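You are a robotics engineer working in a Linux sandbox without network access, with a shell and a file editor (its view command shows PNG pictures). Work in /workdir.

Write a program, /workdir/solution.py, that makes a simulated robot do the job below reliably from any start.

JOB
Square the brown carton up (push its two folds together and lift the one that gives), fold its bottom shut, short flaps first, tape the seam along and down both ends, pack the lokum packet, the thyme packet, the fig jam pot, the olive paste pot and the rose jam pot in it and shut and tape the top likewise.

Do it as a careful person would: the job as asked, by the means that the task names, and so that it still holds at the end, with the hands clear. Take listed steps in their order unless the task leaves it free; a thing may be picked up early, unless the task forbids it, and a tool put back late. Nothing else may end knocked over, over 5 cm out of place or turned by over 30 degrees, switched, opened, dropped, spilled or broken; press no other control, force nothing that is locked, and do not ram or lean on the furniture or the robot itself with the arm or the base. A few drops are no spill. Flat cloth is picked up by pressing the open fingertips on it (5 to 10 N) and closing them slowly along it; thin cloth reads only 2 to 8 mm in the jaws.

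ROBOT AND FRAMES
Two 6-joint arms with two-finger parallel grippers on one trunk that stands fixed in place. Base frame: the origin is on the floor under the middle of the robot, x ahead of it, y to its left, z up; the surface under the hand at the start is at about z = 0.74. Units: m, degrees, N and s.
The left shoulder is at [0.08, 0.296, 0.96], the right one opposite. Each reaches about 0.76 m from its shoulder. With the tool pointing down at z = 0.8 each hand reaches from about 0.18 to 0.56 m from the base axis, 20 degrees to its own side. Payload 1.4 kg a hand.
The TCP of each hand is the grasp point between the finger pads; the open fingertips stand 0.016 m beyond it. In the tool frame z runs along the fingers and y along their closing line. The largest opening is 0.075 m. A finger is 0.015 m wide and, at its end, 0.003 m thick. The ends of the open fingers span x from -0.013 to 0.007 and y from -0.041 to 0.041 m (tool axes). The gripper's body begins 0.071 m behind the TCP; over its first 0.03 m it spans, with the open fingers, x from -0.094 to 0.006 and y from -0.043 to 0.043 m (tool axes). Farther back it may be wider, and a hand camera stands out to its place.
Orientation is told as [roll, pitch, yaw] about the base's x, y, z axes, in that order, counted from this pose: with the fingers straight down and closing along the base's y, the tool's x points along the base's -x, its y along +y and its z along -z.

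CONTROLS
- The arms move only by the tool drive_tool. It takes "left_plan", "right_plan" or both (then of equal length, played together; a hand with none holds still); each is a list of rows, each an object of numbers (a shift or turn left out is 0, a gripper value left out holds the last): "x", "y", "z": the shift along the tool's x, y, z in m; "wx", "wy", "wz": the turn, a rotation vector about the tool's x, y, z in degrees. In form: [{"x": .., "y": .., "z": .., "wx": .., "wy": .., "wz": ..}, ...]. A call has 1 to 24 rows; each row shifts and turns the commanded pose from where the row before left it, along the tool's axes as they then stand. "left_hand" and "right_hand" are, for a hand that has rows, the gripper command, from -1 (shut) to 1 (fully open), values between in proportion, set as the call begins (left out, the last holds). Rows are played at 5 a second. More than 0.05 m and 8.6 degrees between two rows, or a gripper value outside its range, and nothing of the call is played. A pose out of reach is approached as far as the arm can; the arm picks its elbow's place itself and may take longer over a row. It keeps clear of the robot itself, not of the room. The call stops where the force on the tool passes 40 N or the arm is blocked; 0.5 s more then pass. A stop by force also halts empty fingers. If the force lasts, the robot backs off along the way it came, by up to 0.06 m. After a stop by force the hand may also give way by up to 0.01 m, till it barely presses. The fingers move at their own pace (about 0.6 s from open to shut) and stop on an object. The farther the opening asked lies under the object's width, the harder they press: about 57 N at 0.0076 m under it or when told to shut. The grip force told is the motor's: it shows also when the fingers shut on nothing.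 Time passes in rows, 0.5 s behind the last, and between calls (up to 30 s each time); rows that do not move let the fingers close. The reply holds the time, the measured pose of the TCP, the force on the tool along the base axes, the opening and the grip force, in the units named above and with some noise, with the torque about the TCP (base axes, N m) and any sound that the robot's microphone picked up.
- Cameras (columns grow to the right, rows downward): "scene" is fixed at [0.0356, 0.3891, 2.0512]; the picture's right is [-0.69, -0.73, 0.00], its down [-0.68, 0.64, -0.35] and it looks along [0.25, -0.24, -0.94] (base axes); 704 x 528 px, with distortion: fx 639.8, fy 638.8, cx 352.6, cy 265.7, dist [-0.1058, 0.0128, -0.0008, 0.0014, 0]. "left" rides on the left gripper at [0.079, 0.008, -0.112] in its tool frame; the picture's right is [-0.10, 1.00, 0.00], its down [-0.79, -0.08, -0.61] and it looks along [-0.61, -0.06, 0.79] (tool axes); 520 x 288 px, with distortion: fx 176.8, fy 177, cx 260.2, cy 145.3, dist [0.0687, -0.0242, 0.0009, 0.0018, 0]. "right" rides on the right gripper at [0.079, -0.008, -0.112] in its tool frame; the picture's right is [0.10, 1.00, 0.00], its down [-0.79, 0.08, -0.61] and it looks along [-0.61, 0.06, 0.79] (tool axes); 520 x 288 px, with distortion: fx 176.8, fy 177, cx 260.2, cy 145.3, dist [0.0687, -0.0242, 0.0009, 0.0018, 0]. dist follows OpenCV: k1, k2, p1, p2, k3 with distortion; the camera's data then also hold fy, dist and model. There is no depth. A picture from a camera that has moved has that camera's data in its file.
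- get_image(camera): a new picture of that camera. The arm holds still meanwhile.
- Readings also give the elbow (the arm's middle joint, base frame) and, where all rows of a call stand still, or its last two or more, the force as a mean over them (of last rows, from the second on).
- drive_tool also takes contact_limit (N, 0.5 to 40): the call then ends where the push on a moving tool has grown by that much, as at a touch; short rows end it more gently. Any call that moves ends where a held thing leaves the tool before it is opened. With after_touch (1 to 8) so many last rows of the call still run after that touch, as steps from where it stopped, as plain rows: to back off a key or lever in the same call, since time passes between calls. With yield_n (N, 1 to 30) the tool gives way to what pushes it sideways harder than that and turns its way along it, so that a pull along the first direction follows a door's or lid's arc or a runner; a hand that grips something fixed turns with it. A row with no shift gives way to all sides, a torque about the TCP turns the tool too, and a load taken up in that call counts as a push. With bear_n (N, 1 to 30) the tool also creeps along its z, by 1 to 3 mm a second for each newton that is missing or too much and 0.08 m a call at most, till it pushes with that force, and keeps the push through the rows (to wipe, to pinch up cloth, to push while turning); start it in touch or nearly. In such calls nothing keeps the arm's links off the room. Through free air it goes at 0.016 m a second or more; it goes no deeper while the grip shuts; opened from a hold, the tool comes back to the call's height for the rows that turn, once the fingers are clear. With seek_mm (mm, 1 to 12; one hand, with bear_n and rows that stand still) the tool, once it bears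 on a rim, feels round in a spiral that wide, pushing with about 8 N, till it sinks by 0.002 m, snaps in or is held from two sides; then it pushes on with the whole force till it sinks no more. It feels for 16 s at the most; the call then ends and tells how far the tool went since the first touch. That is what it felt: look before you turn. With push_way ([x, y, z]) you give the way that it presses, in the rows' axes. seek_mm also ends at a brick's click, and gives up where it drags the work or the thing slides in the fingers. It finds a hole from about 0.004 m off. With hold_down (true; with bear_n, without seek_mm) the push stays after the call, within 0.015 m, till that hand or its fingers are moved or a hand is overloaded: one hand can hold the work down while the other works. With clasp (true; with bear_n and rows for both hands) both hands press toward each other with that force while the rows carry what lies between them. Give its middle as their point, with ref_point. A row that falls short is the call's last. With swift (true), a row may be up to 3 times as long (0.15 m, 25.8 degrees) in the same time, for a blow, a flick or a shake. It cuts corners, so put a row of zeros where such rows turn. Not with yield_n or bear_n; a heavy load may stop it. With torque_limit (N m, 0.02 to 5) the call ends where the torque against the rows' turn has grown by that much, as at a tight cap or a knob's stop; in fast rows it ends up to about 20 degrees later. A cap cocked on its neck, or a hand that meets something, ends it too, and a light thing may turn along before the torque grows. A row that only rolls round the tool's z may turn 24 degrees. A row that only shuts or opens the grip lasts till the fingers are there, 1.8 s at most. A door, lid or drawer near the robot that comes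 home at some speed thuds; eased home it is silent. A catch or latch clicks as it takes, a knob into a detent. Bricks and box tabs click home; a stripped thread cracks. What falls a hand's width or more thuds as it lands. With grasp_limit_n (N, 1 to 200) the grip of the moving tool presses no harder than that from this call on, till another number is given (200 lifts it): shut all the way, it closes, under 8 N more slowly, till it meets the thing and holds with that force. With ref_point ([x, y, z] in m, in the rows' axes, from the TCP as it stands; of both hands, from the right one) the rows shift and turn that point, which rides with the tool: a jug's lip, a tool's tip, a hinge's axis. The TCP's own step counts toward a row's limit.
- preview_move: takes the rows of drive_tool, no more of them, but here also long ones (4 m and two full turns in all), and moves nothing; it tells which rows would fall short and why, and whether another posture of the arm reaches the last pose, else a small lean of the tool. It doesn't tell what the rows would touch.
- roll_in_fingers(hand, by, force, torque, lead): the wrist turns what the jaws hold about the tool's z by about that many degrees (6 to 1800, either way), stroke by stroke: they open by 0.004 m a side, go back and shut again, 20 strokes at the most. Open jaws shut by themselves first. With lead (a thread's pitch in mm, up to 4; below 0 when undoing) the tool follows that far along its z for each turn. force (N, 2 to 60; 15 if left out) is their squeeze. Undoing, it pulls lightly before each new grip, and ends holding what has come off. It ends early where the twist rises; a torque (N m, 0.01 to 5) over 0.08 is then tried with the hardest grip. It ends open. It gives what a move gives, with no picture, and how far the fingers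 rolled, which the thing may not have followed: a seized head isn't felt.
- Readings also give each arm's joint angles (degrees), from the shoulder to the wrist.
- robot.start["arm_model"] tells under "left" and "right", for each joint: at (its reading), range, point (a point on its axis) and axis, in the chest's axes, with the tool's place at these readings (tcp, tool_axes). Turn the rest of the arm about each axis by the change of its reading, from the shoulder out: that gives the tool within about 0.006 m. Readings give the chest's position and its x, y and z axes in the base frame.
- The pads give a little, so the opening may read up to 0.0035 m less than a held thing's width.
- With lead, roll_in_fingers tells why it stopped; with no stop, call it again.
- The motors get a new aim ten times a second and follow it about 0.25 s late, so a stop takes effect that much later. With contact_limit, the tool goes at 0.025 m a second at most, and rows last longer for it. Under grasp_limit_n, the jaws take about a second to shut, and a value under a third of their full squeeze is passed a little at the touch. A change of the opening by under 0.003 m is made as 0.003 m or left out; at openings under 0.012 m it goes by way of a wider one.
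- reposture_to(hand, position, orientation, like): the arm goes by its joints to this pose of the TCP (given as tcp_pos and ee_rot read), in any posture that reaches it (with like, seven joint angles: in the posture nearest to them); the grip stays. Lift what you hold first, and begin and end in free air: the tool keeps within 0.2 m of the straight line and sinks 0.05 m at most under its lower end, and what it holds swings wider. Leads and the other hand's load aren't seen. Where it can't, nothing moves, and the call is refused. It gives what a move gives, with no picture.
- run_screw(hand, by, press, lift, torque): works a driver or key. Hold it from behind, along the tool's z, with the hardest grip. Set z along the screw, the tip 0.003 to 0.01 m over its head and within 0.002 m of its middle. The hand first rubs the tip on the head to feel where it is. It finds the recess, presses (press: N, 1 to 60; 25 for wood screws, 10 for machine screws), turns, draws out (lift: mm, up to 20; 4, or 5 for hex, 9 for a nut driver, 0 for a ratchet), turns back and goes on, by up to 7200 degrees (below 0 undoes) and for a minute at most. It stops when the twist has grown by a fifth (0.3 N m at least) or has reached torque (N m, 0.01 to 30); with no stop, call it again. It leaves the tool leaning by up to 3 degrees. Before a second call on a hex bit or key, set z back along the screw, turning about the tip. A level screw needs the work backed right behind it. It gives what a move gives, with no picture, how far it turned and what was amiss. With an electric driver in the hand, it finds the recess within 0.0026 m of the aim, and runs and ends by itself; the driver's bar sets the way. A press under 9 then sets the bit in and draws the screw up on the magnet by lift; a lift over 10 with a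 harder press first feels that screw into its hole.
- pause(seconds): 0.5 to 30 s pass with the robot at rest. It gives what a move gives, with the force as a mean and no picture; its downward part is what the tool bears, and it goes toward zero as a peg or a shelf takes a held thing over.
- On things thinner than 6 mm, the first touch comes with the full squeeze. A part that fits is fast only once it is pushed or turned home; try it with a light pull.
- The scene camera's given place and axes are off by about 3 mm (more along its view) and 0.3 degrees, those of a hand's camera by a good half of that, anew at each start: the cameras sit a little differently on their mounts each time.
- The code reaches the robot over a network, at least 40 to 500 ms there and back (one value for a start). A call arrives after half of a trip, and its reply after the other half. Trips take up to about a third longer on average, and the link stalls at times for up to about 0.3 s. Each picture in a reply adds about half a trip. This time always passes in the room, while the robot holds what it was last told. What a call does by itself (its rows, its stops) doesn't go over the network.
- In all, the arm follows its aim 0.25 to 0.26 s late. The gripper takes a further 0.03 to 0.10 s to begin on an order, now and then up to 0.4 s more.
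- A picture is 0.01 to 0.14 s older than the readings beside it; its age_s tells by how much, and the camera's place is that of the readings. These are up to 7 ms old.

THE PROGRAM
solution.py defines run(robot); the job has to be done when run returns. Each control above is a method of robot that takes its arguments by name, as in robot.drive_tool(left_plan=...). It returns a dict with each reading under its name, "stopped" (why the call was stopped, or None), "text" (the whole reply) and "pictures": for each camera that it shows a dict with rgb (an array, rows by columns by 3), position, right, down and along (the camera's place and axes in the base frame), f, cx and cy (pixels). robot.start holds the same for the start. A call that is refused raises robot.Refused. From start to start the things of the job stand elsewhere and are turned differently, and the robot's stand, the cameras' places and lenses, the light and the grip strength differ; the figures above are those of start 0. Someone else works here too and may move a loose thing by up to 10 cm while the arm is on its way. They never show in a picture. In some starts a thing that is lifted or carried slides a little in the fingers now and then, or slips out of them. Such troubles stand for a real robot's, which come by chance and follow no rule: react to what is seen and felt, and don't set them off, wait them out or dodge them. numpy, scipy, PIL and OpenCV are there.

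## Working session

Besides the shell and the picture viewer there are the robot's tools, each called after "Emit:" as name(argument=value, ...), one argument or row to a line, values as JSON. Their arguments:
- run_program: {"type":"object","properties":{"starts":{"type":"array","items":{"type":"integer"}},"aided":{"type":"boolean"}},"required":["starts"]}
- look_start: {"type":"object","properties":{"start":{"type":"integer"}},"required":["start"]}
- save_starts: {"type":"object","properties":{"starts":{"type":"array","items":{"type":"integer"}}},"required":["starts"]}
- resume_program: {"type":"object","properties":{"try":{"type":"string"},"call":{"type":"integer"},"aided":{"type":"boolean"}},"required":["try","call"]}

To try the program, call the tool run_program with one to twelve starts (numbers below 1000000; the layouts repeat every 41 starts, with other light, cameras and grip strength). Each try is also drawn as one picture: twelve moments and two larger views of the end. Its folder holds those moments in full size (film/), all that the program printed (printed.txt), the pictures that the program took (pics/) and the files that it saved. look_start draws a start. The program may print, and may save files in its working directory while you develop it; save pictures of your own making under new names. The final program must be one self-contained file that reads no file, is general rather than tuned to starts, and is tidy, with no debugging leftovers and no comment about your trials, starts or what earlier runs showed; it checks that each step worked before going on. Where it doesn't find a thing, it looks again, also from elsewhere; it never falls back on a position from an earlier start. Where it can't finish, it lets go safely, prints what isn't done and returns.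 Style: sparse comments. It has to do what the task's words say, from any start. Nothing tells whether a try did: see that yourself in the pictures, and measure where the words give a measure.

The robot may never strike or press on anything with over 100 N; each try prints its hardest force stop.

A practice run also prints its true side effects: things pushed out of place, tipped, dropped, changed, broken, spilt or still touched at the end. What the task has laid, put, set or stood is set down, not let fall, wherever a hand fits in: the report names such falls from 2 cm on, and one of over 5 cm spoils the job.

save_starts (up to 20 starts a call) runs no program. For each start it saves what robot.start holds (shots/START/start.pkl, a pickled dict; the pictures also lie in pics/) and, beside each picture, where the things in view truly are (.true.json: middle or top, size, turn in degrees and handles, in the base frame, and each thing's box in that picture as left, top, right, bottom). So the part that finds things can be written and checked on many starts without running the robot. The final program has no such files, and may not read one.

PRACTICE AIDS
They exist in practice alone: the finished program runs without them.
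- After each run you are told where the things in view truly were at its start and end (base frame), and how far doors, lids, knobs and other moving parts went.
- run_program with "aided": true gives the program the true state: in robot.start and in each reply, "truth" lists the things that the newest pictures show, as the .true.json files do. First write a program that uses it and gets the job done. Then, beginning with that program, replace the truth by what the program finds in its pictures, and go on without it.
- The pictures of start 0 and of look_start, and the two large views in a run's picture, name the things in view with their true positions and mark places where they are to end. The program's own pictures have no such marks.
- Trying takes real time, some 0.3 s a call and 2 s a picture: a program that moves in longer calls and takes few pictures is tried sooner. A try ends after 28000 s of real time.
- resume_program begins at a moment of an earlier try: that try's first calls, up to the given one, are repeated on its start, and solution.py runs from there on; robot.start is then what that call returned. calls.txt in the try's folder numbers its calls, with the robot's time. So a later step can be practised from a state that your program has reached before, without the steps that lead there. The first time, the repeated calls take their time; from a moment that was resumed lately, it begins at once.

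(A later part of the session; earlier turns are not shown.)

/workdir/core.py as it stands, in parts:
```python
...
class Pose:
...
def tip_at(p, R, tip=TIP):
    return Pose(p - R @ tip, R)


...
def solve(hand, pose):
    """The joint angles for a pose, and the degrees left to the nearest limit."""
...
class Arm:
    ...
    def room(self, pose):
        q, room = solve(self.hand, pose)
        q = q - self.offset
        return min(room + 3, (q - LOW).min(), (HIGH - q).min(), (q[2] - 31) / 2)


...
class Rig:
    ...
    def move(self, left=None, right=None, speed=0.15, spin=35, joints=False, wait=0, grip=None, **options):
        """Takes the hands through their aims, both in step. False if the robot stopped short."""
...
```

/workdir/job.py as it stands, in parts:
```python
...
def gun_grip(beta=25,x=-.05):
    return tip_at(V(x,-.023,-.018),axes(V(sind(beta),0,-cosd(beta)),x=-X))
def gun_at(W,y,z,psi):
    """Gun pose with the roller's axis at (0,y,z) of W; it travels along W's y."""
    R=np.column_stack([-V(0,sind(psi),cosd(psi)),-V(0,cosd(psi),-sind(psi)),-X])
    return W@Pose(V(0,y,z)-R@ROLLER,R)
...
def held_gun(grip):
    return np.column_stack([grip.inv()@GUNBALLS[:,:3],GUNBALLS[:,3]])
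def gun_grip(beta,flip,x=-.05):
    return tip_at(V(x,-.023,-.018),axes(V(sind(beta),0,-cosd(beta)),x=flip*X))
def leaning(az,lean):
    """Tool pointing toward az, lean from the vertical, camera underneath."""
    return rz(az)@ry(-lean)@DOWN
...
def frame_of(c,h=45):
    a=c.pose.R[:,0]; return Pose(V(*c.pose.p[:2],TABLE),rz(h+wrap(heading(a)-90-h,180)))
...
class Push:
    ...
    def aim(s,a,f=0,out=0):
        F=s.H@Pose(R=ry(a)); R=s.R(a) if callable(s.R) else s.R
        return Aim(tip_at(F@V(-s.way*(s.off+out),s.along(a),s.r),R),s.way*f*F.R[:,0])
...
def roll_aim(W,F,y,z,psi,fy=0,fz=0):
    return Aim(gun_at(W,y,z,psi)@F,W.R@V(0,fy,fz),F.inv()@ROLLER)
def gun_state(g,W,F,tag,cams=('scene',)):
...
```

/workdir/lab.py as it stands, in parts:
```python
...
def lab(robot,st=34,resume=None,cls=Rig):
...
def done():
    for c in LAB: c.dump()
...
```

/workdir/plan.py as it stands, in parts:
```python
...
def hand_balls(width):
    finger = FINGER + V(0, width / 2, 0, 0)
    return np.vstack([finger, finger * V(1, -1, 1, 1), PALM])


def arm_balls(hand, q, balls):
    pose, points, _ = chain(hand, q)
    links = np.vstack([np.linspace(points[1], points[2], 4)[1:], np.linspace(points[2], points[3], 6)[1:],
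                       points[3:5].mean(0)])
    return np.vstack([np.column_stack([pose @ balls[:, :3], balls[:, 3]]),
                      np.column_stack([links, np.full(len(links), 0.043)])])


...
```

View /workdir/v/a.png

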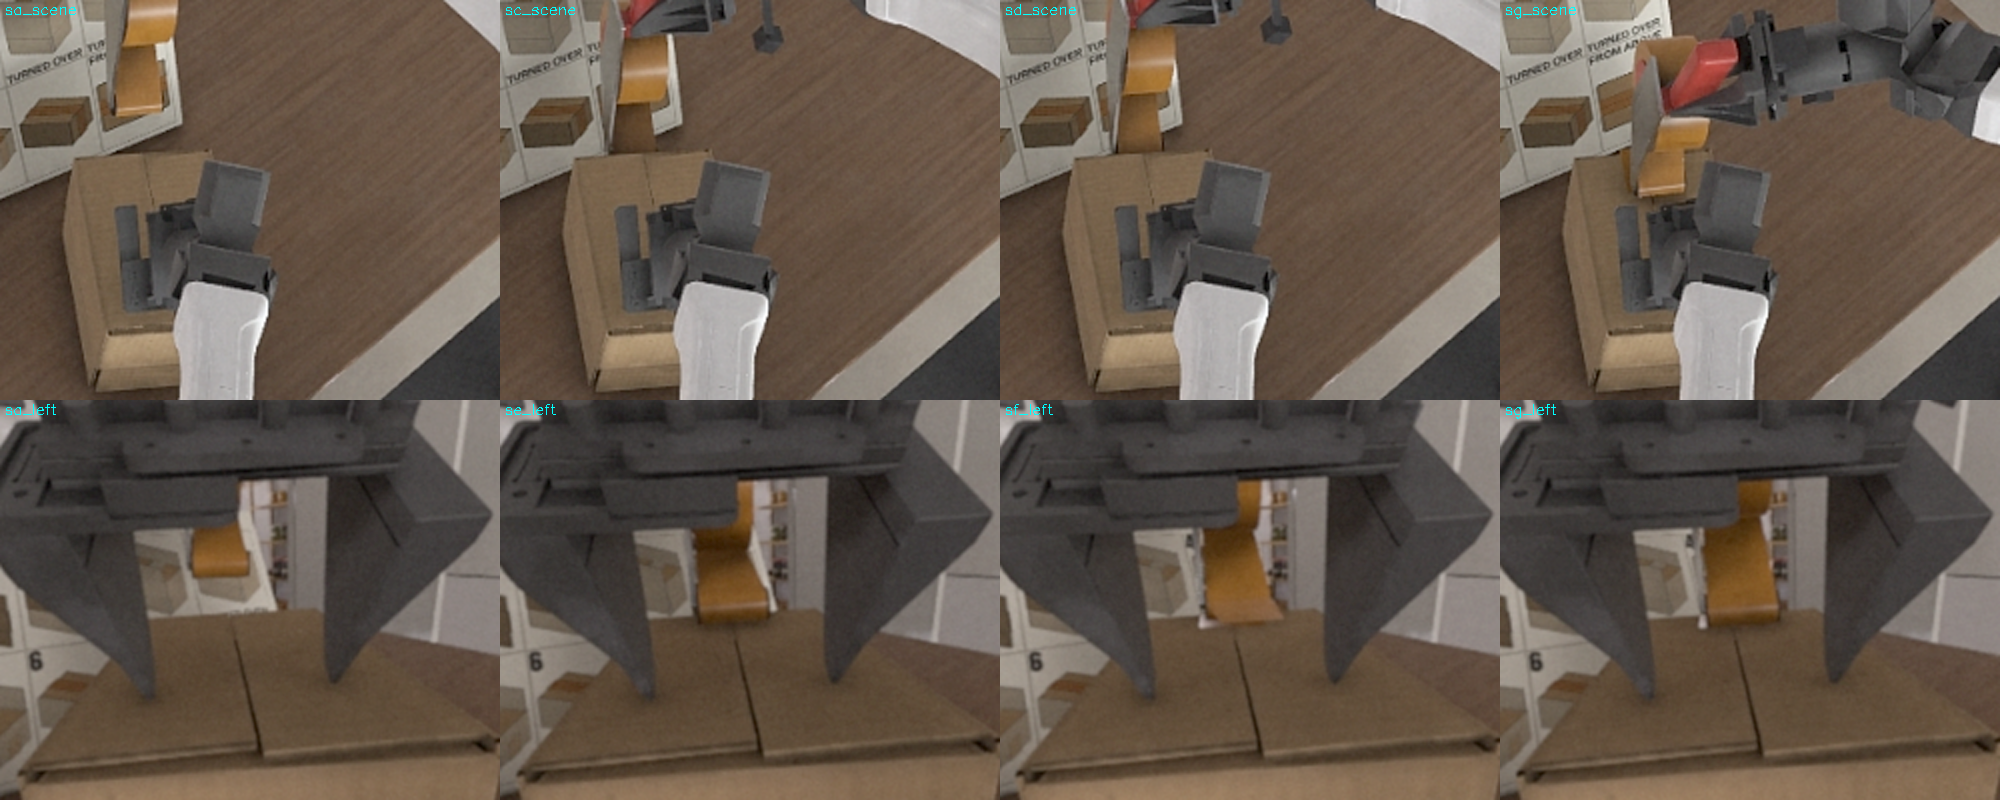

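```bash
cd /workdir
cat > t.py <<'E'
from job import *
top=.1765; F=gun_grip(15,1,-.045); a=Arm('right'); l=Arm('left')
path=[(.06,top+.012,45),(.08,top+.012,55),(.1155,top,65),(.1155,top-.06,65),(.14,top-.06,30),(.14,top-.06,10)]
def ap(L,P,wl):
    A=arm_balls('left',solve('left',L)[0],hand_balls(wl)); B=arm_balls('right',solve('right',P)[0],np.vstack([hand_balls(.022),held_gun(F)]))
    return round(1000*(np.linalg.norm(A[:,None,:3]-B[:,:3],axis=2)-A[:,None,3]-B[:,3]).min())
for c,h in (((.427,-.089),59),((.41,-.04),70),((.41,-.12),55)):
  W=Pose((*c,TABLE),rz(h))
  Ps=[gun_at(W,*p)@F for p in path]; print(h,[round(a.room(P)) for P in Ps])
  for x,y,az,lean in ((.05,-.05,-135,30),(.05,-.02,-135,35),(.05,-.05,-160,20),(.0,-.06,-150,20),(.05,-.03,-120,40)):
    L=W@tip_at(V(x,y,top),leaning(az,lean)); print(' ',x,y,az,lean,round(l.room(L)),[ap(L,P,0) for P in Ps])
E
python t.py
```

```text
59 [36, 31, 28, 22, 30, 35]
  0.05 -0.05 -135 30 -9 [39, 40, 43, 67, 52, 44]
  0.05 -0.02 -135 35 15 [18, 45, 73, 93, 51, 26]
  0.05 -0.05 -160 20 -28 [5, 29, 34, 63, 45, 14]
  0.0 -0.06 -150 20 -32 [-6, -3, 9, 44, 17, -6]
  0.05 -0.03 -120 40 21 [16, 41, 76, 84, 45, 17]
70 [35, 29, 24, 17, 29, 36]
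  0.05 -0.05 -135 30 18 [41, 71, 103, 122, 78, 47]
  0.05 -0.02 -135 35 28 [18, 45, 86, 93, 51, 26]
  0.05 -0.05 -160 20 -5 [44, 48, 64, 92, 77, 58]
  0.0 -0.06 -150 20 -9 [7, 13, 31, 61, 49, 25]
  0.05 -0.03 -120 40 32 [16, 41, 77, 84, 45, 17]
55 [34, 30, 28, 21, 28, 32]
  0.05 -0.05 -135 30 -9 [33, 38, 45, 65, 51, 36]
  0.05 -0.02 -135 35 11 [18, 45, 71, 90, 51, 26]
  0.05 -0.05 -160 20 -34 [-4, 27, 35, 61, 38, 3]
  0.0 -0.06 -150 20 -38 [-15, -5, 7, 45, 16, -15]
  0.05 -0.03 -120 40 19 [16, 41, 73, 84, 45, 17]
```

```bash
cd /workdir; cat > solution.py <<'E'
import sys
sys.path.insert(0,'/workdir')
from job import *
def run(robot):
    g=lab(robot,resume=('040',228)); dry=getattr(robot,'dry',0) is True; c=g.mem['carton']; a=g.right
    W0=frame_of(c); W=W0+W0.R@V(0,-.008,-.008); F=gun_grip(15,1,-.045); top=.1765
    A=lambda *p:roll_aim(W,F,*p)
    H=lambda f,up=0,out=0:Aim(W0@tip_at(V(.053+out,-.03,top+up),leaning(-120,40)),(0,0,-f))
    P=g.left.aim.pose; g.move(left=[P,P+W.R@V(0,.01,.03)]); g.move(left=P+W.R@V(.1,.05,.06),grip=dict(left=-1)); gun_state(g,W0,F,'a',['scene','left'])
    g.move(left=H(0,.04,.06))
    g.move(right=A(.0,top+.012,35,0,-8),speed=.04); gun_state(g,W0,F,'b')
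    g.move(right=A(.08,top+.012,55,0,-8),speed=.04); gun_state(g,W0,F,'c',['scene','left'])
    g.move(left=[H(0,.015),H(0),H(14)],speed=.06)
    g.move(right=[A(.10,top+.012,60,0,-4),A(.113,top+.006,65,-1,-2),A(.1155,top-.008,68,-3,0)],speed=.03); gun_state(g,W0,F,'d')
    g.move(right=A(.1155,top-.06,68,-4,0),speed=.03); gun_state(g,W0,F,'e',['scene','left'])
    for psi in (45,30,15):
        g.move(right=A(.1155+max(0,40-psi)*.0004,top-.06,psi,-4,0),speed=.03,spin=20); gun_state(g,W0,F,f'p{psi}')
    g.move(right=[A(.13,top-.06,15),A(.15,top-.065,15)],speed=.03); gun_state(g,W0,F,'z',['scene','left'])
    done()
E
python dry.py | grep -v '^ #'
```

```text
dry time 33.00000000000001
```

Emit:
resume_program(
  try="040_start34",
  call=228,
  aided=true,
)

```text
start 34: the program ran to its end; ended at 470 s after 25 calls; force stops 0; side effects: w carton back bottom is still touched; w gun is still touched; picture: runs/041_start34/film.png
truly, at the start (base frame, m): brown carton middle [0.444, -0.048, 0.742], turned -100.0 degrees; lokum packet middle [0.545, 0.395, 0.759], turned -77.0 degrees; brown carton inside top [0.4, -0.04, 0.813], turned -100.0 degrees; thyme packet middle [0.571, 0.278, 0.761], turned -77.0 degrees; fig jam pot middle [0.614, 0.441, 0.765], turned -77.0 degrees; olive paste pot middle [0.632, 0.363, 0.765], turned -77.0 degrees; rose jam pot middle [0.649, 0.285, 0.765], turned -77.0 degrees; brown carton left bottom flap middle [0.368, -0.004, 0.748], turned to 0.0 degrees (shut 90.0, open 0.0); brown carton front bottom flap middle [0.359, -0.033, 0.742], turned to 0.0 degrees (shut 90.0, open 0.0); brown carton back bottom flap middle [0.334, -0.171, 0.751], turned to 0.0 degrees (shut 90.0, open 0.0); brown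 carton left wall middle [0.449, -0.019, 0.748], turned to 2.0 degrees (shut 90.0, open 0.0); brown carton back wall middle [0.419, -0.186, 0.751], turned to 178.0 degrees (shut 90.0, open 0.0); brown carton left top flap middle [0.53, -0.033, 0.748], turned to 0.0 degrees (shut 90.0, open 0.0); brown carton front top flap middle [0.529, -0.063, 0.742], turned to 0.0 degrees (shut 90.0, open 0.0); brown carton back top flap middle [0.504, -0.201, 0.751], turned to 0.0 degrees (shut 90.0, open 0.0)
truly, at the end (base frame, m): lokum packet middle [0.545, 0.395, 0.759], turned -77.0 degrees; brown carton inside top [0.427, -0.083, 0.906], turned -32.0 degrees; thyme packet middle [0.571, 0.278, 0.761], turned -77.0 degrees; fig jam pot middle [0.614, 0.441, 0.765], turned -77.0 degrees; olive paste pot middle [0.632, 0.363, 0.765], turned -77.0 degrees; rose jam pot middle [0.649, 0.285, 0.765], turned -77.0 degrees; brown carton back bottom flap middle [0.452, -0.056, 0.912], turned to 90.3 degrees (shut 90.0, open 0.0); red tape gun middle [0.33, -0.023, 1.047], turned -4.0 degrees; brown carton back wall middle [0.471, -0.026, 0.861], turned to 92.8 degrees (shut 90.0, open 0.0); brown carton right bottom flap middle [0.487, -0.118, 0.908], turned to 90.4 degrees (shut 90.0, open 0.0); brown carton front bottom flap middle [0.409, -0.114, 0.912], turned to 90.5 degrees (shut 90.0, open 0.0); brown carton left bottom flap middle [0.373, -0.052, 0.907], turned to 92.5 degrees (shut 90.0, open 0.0); brown carton left wall middle [0.343, -0.032, 0.861], turned to 87.2 degrees (shut 90.0, open 0.0); brown carton back top flap middle [0.469, -0.028, 0.775], turned to 4.9 degrees (shut 90.0, open 0.0); brown carton left top flap middle [0.343, -0.032, 0.779], turned to -0.1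 degrees (shut 90.0, open 0.0); carton leaflet middle [0.714, -0.11, 0.873], turned -104.0 degrees
truly, parts that move: brown carton left bottom flap turns from 90 (shut) to 0 (open) degrees: 0 at the start, 0 to 92.5 on the way, 92.5 at the end; brown carton front bottom flap turns from 90 (shut) to 0 (open) degrees: 0 at the start, 0 to 90.5 on the way, 90.5 at the end; brown carton back bottom flap turns from 90 (shut) to 0 (open) degrees: 0 at the start, 0 to 90.3 on the way, 90.3 at the end; brown carton left wall turns from 90 (shut) to 0 (open) degrees: 2 at the start, 2 to 87.2 on the way, 87.2 at the end; brown carton back wall turns from 90 (shut) to 0 (open) degrees: 178 at the start, 92.8 to 178 on the way, 92.8 at the end; brown carton left top flap turns from 90 (shut) to 0 (open) degrees: 0 at the start, -0.1 to 0 on the way, -0.1 at the end; brown carton front top flap turns from 90 (shut) to 0 (open) degrees: 0 at the start, 0 to 0 on the way, 0 at the end; brown carton back top flap turns from 90 (shut) to 0 (open) degrees: 0 at the start, 0 to 7.3 on the way, 4.9 at the end
a #230 roller[ -7. -62. 180.] aim[  0. -65. 188.] F[ 0. -3.  2.] L[-3. -5. -0.] off[-2. 10.  4.] dh[-4. 10.  4.] box[  0.   0. 121.] h0 f90 b90 
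  TXT# 234 heard: rip, rip, rip
b #234 roller[ -3. -12. 184.] aim[  0.  -8. 181.] F[-1. -3.  4.] L[-2.  5. -1.] off[-4.  9. -4.] dh[-5.  9. -5.] box[  0.  -0. 121.] h0 f90 b90 
  TXT# 236 heard: rip, rip
c #236 roller[ -3.  69. 185.] aim[ -0.  72. 180.] F[ 0. -4.  3.] L[-1.  5. -1.] off[-4.  3. -8.] dh[ -7.   4. -11.] box[ -0.   0. 121.] h-0 f90 b90 
  TXT# 240 heard: rip
d #240 roller[-17.  88. 185.] aim[  0. 108. 161.] F[ 1. -1.  3.] L[ 1. -1. 16.] off[-2.  1. -9.] dh[ -6.   1. -12.] box[ -0.   0. 121.] h0 f90 b90 
e #242 roller[-18.  76. 178.] aim[  0. 108. 109.] F[-0.  1. 11.] L[ 0.  0. 15.] off[-3.  2. -6.] dh[ -6.   1. -12.] box[ -0.   0. 121.] h0 f90 b90 
  TXT# 245 heard: rip
p45 #245 roller[ -4.  52. 184.] aim[  0. 108. 109.] F[-2.  2.  0.] L[ 1. -0. 16.] off[-4.  6. -6.] dh[ -6.   7. -11.] box[ -0.   0. 121.] h0 f90 b90 
p30 #247 roller[ 23.  53. 187.] aim[ -0. 112. 108.] F[-1.  1.  2.] L[ 1. -0. 15.] off[-5.  6. -5.] dh[-6.  9. -8.] box[ -0.   0. 121.] h0 f90 b90 
p15 #249 roller[ 41.  58. 187.] aim[  0. 118. 109.] F[-7.  5. -3.] L[ 2.  1. 17.] off[-5.  9. -2.] dh[-7. 11. -4.] box[  9.   0. 121.] h0 f90 b90 
  TXT# 251 heard: snap
z #251 roller[ 38. 124. 159.] aim[  0. 142. 103.] F[ 2. -2.  4.] L[ 1. -1. 16.] off[-7.  4. -3.] dh[-8.  5. -4.] box[  5.   0. 121.] h0 f90 b90
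```

```bash
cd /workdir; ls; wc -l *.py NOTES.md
```

```text
NOTES.md
__pycache__
base.py
carton.py
core.py
dev.py
dry.py
fitflat.py
job.py
kin.py
lab.py
pics
plan.py
poseerr.pkl
pv.py
runs
shots
solution.py
start0
t.py
truecam.py
v
  140 base.py
   31 carton.py
  304 core.py
   32 dev.py
   35 dry.py
   63 fitflat.py
  235 job.py
   26 kin.py
  118 lab.py
   91 plan.py
   20 pv.py
   19 solution.py
   11 t.py
   25 truecam.py
   57 NOTES.md
 1207 total
```

```bash
cd /workdir; cat core.py
```

```text
import numpy as np
import cv2
from scipy import ndimage as ndi
from scipy.optimize import least_squares
from scipy.spatial.transform import Rotation

X, Y, Z = np.eye(3)
TABLE = 0.74
SIDE = {'left': 1, 'right': -1}


class Trouble(Exception):
    pass


def V(*a):
    return np.array(a, float)


def unit(v):
    return np.asarray(v, float) / np.linalg.norm(v)


def sind(a):
    return np.sin(np.radians(a))


def cosd(a):
    return np.cos(np.radians(a))


def wrap(a, period=360):
    return (a + period / 2) % period - period / 2


def heading(v):
    return np.degrees(np.arctan2(v[1], v[0]))


def turn(v):
    return cv2.Rodrigues(np.radians(np.asarray(v, float)))[0]


def turn_of(R):
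    return Rotation.from_matrix(R).as_rotvec(degrees=True)


def rx(a):
    c, s = cosd(a), sind(a)
    return np.array([[1, 0, 0], [0, c, -s], [0, s, c]])


def ry(a):
    c, s = cosd(a), sind(a)
    return np.array([[c, 0, s], [0, 1, 0], [-s, 0, c]])


def rz(a):
    c, s = cosd(a), sind(a)
    return np.array([[c, -s, 0], [s, c, 0], [0, 0, 1]])


def axes(z, x=None, y=None):
    z = unit(z)
    if y is None:
        y = np.cross(z, x)
    y = unit(y - z * np.dot(y, z))
    return np.column_stack([np.cross(y, z), y, z])


class Pose:
    def __init__(self, p=(0, 0, 0), R=np.eye(3)):
        self.p, self.R = np.array(p, float), np.array(R, float)

    def __matmul__(self, other):
        if isinstance(other, Pose):
            return Pose(self.p + self.R @ other.p, self.R @ other.R)
        return np.asarray(other, float) @ self.R.T + self.p

    def __add__(self, shift):
        return Pose(self.p + shift, self.R)

    def inv(self):
        return Pose(-self.R.T @ self.p, self.R.T)

    def toward(self, other, t):
        return Pose(self.p + t * (other.p - self.p), self.R @ turn(t * turn_of(self.R.T @ other.R)))

    def gap(self, other):
        return np.linalg.norm(self.p - other.p), np.linalg.norm(turn_of(self.R.T @ other.R))


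# ---------------------------------------------------------------- arms

DOWN = np.diag([-1.0, 1.0, -1.0])
TIP = V(-0.003, 0, 0.016)
WRIST_TO_TCP = V(0.044, 0, 0.1664)
UPPER, FORE = 0.264, V(0.245, 0, 0.06)
LOW, HIGH = V(-148, -88, 2, -88, 2, -118), V(173, 118, 175, 88, 178, 118)
STIFFNESS = V(80, 80, 80, 10, 10, 10)
FRICTION = V(0.25, 0.6, 0.45, 0.42, 0.5, 0.42)


def tip_at(p, R, tip=TIP):
    return Pose(p - R @ tip, R)


def chain(hand, q):
    """The tool's pose, and each joint's point and axis."""
    s = SIDE[hand]
    A = rz(-s * q[0])
    base = V(0.06, 0.3 * s, 0.96)
    shoulder = base + 0.02 * A[:, 0]
    elbow = shoulder + A @ ry(q[1]) @ V(0, 0, UPPER)
    knuckle = elbow + A @ ry(q[1] + q[2] - 90) @ FORE
    B = A @ ry(q[1] + q[2] + q[3] - 180)
    wrist = knuckle - 0.074 * B[:, 2]
    R = B @ rx(s * (q[4] - 90)) @ rz(s * q[5]) @ DOWN
    points = np.array([base, shoulder, elbow, knuckle, wrist, wrist])
    spins = np.array([-s * Z, A[:, 1], A[:, 1], A[:, 1], s * B[:, 0], -s * R[:, 2]])
    return Pose(wrist + R @ WRIST_TO_TCP, R), points, spins


def forward(hand, q):
    return chain(hand, q)[0]


def solve(hand, pose):
    """The joint angles for a pose, and the degrees left to the nearest limit."""
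    s = SIDE[hand]
    w = pose.p - pose.R @ WRIST_TO_TCP - V(0.06, 0.3 * s, 0.96)
    swing = heading(w)
    M = rz(-swing) @ pose.R @ DOWN
    pitch = np.degrees(np.arctan2(M[0, 2], M[2, 2]))
    lean = -np.degrees(np.arcsin(np.clip(M[1, 2], -1, 1)))
    roll = np.degrees(np.arctan2(M[1, 0], M[1, 1]))
    r = np.hypot(w[0], w[1]) - 0.02 + 0.074 * sind(pitch)
    h = w[2] + 0.074 * cosd(pitch)
    d, fore = np.hypot(r, h), np.linalg.norm(FORE)

    def corner(a, b, c):
        return np.degrees(np.arccos(np.clip((a * a + b * b - c * c) / (2 * a * b), -1, 1)))

    elbow = 180 - corner(UPPER, fore, d) + heading(FORE[[0, 2]])
    shoulder = np.degrees(np.arctan2(r, h)) - corner(UPPER, d, fore)
    q = V(-s * swing, shoulder, elbow, wrap(pitch + 180 - shoulder - elbow), 90 + s * lean, s * roll)
    return q, min((q - LOW).min(), (HIGH - q).min(), (0.509 - d) * 500)


def torques(hand, q, force, at=TIP):
    pose, points, spins = chain(hand, q)
    return np.cross(spins, pose @ at - points) @ force


class Aim:
    """A true pose of the tool, with the force that its point `at` is to exert."""

    def __init__(self, pose, force=(0, 0, 0), at=TIP):
        self.pose, self.force, self.at = pose, np.array(force, float), at


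class Arm:
    def __init__(self, hand):
        self.hand = hand
        self.offset = np.zeros(6)
        self.drag = np.zeros(6)
        self.trim = np.zeros(6)
        self.load = None

    def read(self, reply):
        said = Pose(reply[self.hand + '_tcp_pos'],
                    Rotation.from_euler('xyz', reply[self.hand + '_ee_rot'], degrees=True).as_matrix() @ DOWN)
        self.said = said
        self.q = np.delete(np.array(reply[self.hand + '_joint angles'], float), 2)
        self.width = reply[self.hand + '_gripper_width']
        self.felt = np.array(reply[self.hand + '_ft_force'])

    @property
    def pose(self):
        return forward(self.hand, self.q + self.offset)

    @property
    def tip(self):
        return self.pose @ TIP

    def restart(self):
        self.sent = self.said
        self.aim = Aim(self.pose)
        self.wanted = self.q.copy()
        self.drag = np.zeros(6)
        self.trim = np.zeros(6)

    def bend(self, q, aim):
        torque = torques(self.hand, q, aim.force, aim.at)
        if self.load:
            torque = torque + torques(self.hand, q, self.load[0] * Z, self.load[1])
        return np.degrees(torque / STIFFNESS)

    def command(self, aim, wanted, drag):
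        """The motors' pose for an aim: offsets, friction and give are allowed for."""
        true, _ = solve(self.hand, aim.pose)
        q = true - self.offset
        drag = np.clip(drag + 2 * (q - wanted), -FRICTION, FRICTION)
        motors = np.clip(q + drag + self.trim + self.bend(true, aim), LOW + 0.5, HIGH - 0.5)
        motors[2] = max(motors[2], 31)
        return forward(self.hand, motors), q, drag

    def room(self, pose):
        q, room = solve(self.hand, pose)
        q = q - self.offset
        return min(room + 3, (q - LOW).min(), (HIGH - q).min(), (q[2] - 31) / 2)


def row(a, b):
    step = a.inv() @ b
    return dict(zip(('x', 'y', 'z', 'wx', 'wy', 'wz'), map(float, np.r_[step.p, turn_of(step.R)])))


class Rig:
    def __init__(self, robot):
        self.robot = robot
        self.arms = {hand: Arm(hand) for hand in SIDE}
        self.left, self.right = self.arms['left'], self.arms['right']
        self.take(robot.start)
        for arm in self.arms.values():
            arm.restart()

    def take(self, reply):
        self.reply = reply
        for arm in self.arms.values():
            arm.read(reply)

    def between(self, hand, a, b, t, joints):
        if joints:
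            qa, qb = solve(hand, a.pose)[0], solve(hand, b.pose)[0]
            pose = forward(hand, qa + t * (qb - qa))
        else:
            pose = a.pose.toward(b.pose, t)
        return Aim(pose, a.force + t * (b.force - a.force), b.at if b.force.any() else a.at)

    def move(self, left=None, right=None, speed=0.15, spin=35, joints=False, wait=0, grip=None, **options):
        """Takes the hands through their aims, both in step. False if the robot stopped short."""
        ways = {hand: [a if isinstance(a, Aim) else Aim(a) for a in (way if isinstance(way, list) else [way])]
                for hand, way in (('left', left), ('right', right)) if way is not None}
        state = {hand: (self.arms[hand].aim, self.arms[hand].sent, self.arms[hand].wanted, self.arms[hand].drag)
                 for hand in ways}
        steps = []
        for k in range(len(next(iter(ways.values())))):
            count = 1
            for hand, way in ways.items():
                shift, angle = state[hand][0].pose.gap(way[k].pose)
                push = np.linalg.norm(state[hand][0].force - way[k].force)
                count = max(count, int(np.ceil(max(5 * shift / speed, 5 * angle / spin, push / 3) - 1e-6)))
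            for _ in range(12):
                now, part = state, []
                for i in range(1, count + 1):
                    new = {}
                    for hand, way in ways.items():
                        aim = self.between(hand, state[hand][0], way[k], i / count, joints)
                        new[hand] = (aim,) + self.arms[hand].command(aim, *now[hand][2:])
                    part.append(({hand: row(now[hand][1], new[hand][1]) for hand in ways}, new))
                    worst = max(max(now[hand][1].gap(new[hand][1]) / V(0.048, 8.4)) for hand in ways)
                    now = new
                    if worst > 1:
                        break
                else:
                    break
                count = int(count * 1.3) + 1
            else:
                raise Trouble('the arm has no way there')
            steps += part
            state = now
        steps += [({hand: {'x': 0.0} for hand in ways}, state)] * wait
        size = int(np.ceil(len(steps) / np.ceil(len(steps) / 24)))
        for first in range(0, len(steps), size):
            part = steps[first:first + size]
            call = {hand + '_plan': [rows[hand] for rows, _ in part] for hand in ways}
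            call.update({hand + '_hand': float(value) for hand, value in (grip or {}).items()})
            self.take(self.robot.drive_tool(**call, **options))
            if self.reply['stopped']:
                for hand in ways:
                    self.arms[hand].restart()
                return False
            for hand in ways:
                arm = self.arms[hand]
                arm.aim, arm.sent, arm.wanted, arm.drag = part[-1][1][hand]
        return True

    def jaws(self, hand, width, force=None):
        options = {} if force is None else {'grasp_limit_n': force}
        self.move(**{hand: self.arms[hand].aim}, wait=3 if force is None else 6,
                  grip={hand: np.clip(width / 0.0375 - 1, -1, 1)}, **options)
        return self.arms[hand].width

    def settle(self, *hands):
        """In free air: takes out what is left of the joints' error."""
        for hand in hands:
            arm = self.arms[hand]
            error = arm.wanted - arm.q
            far = np.abs(error) > 0.15
            same = np.sign(error) == np.sign(arm.drag)
            arm.trim = np.clip(arm.trim + np.where(far & same, error, 0.5 * error * far), -1.5, 1.5)
            arm.drag = np.where(far, np.sign(error) * FRICTION, arm.drag)
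        self.move(**{hand: self.arms[hand].aim for hand in hands}, wait=1)
```

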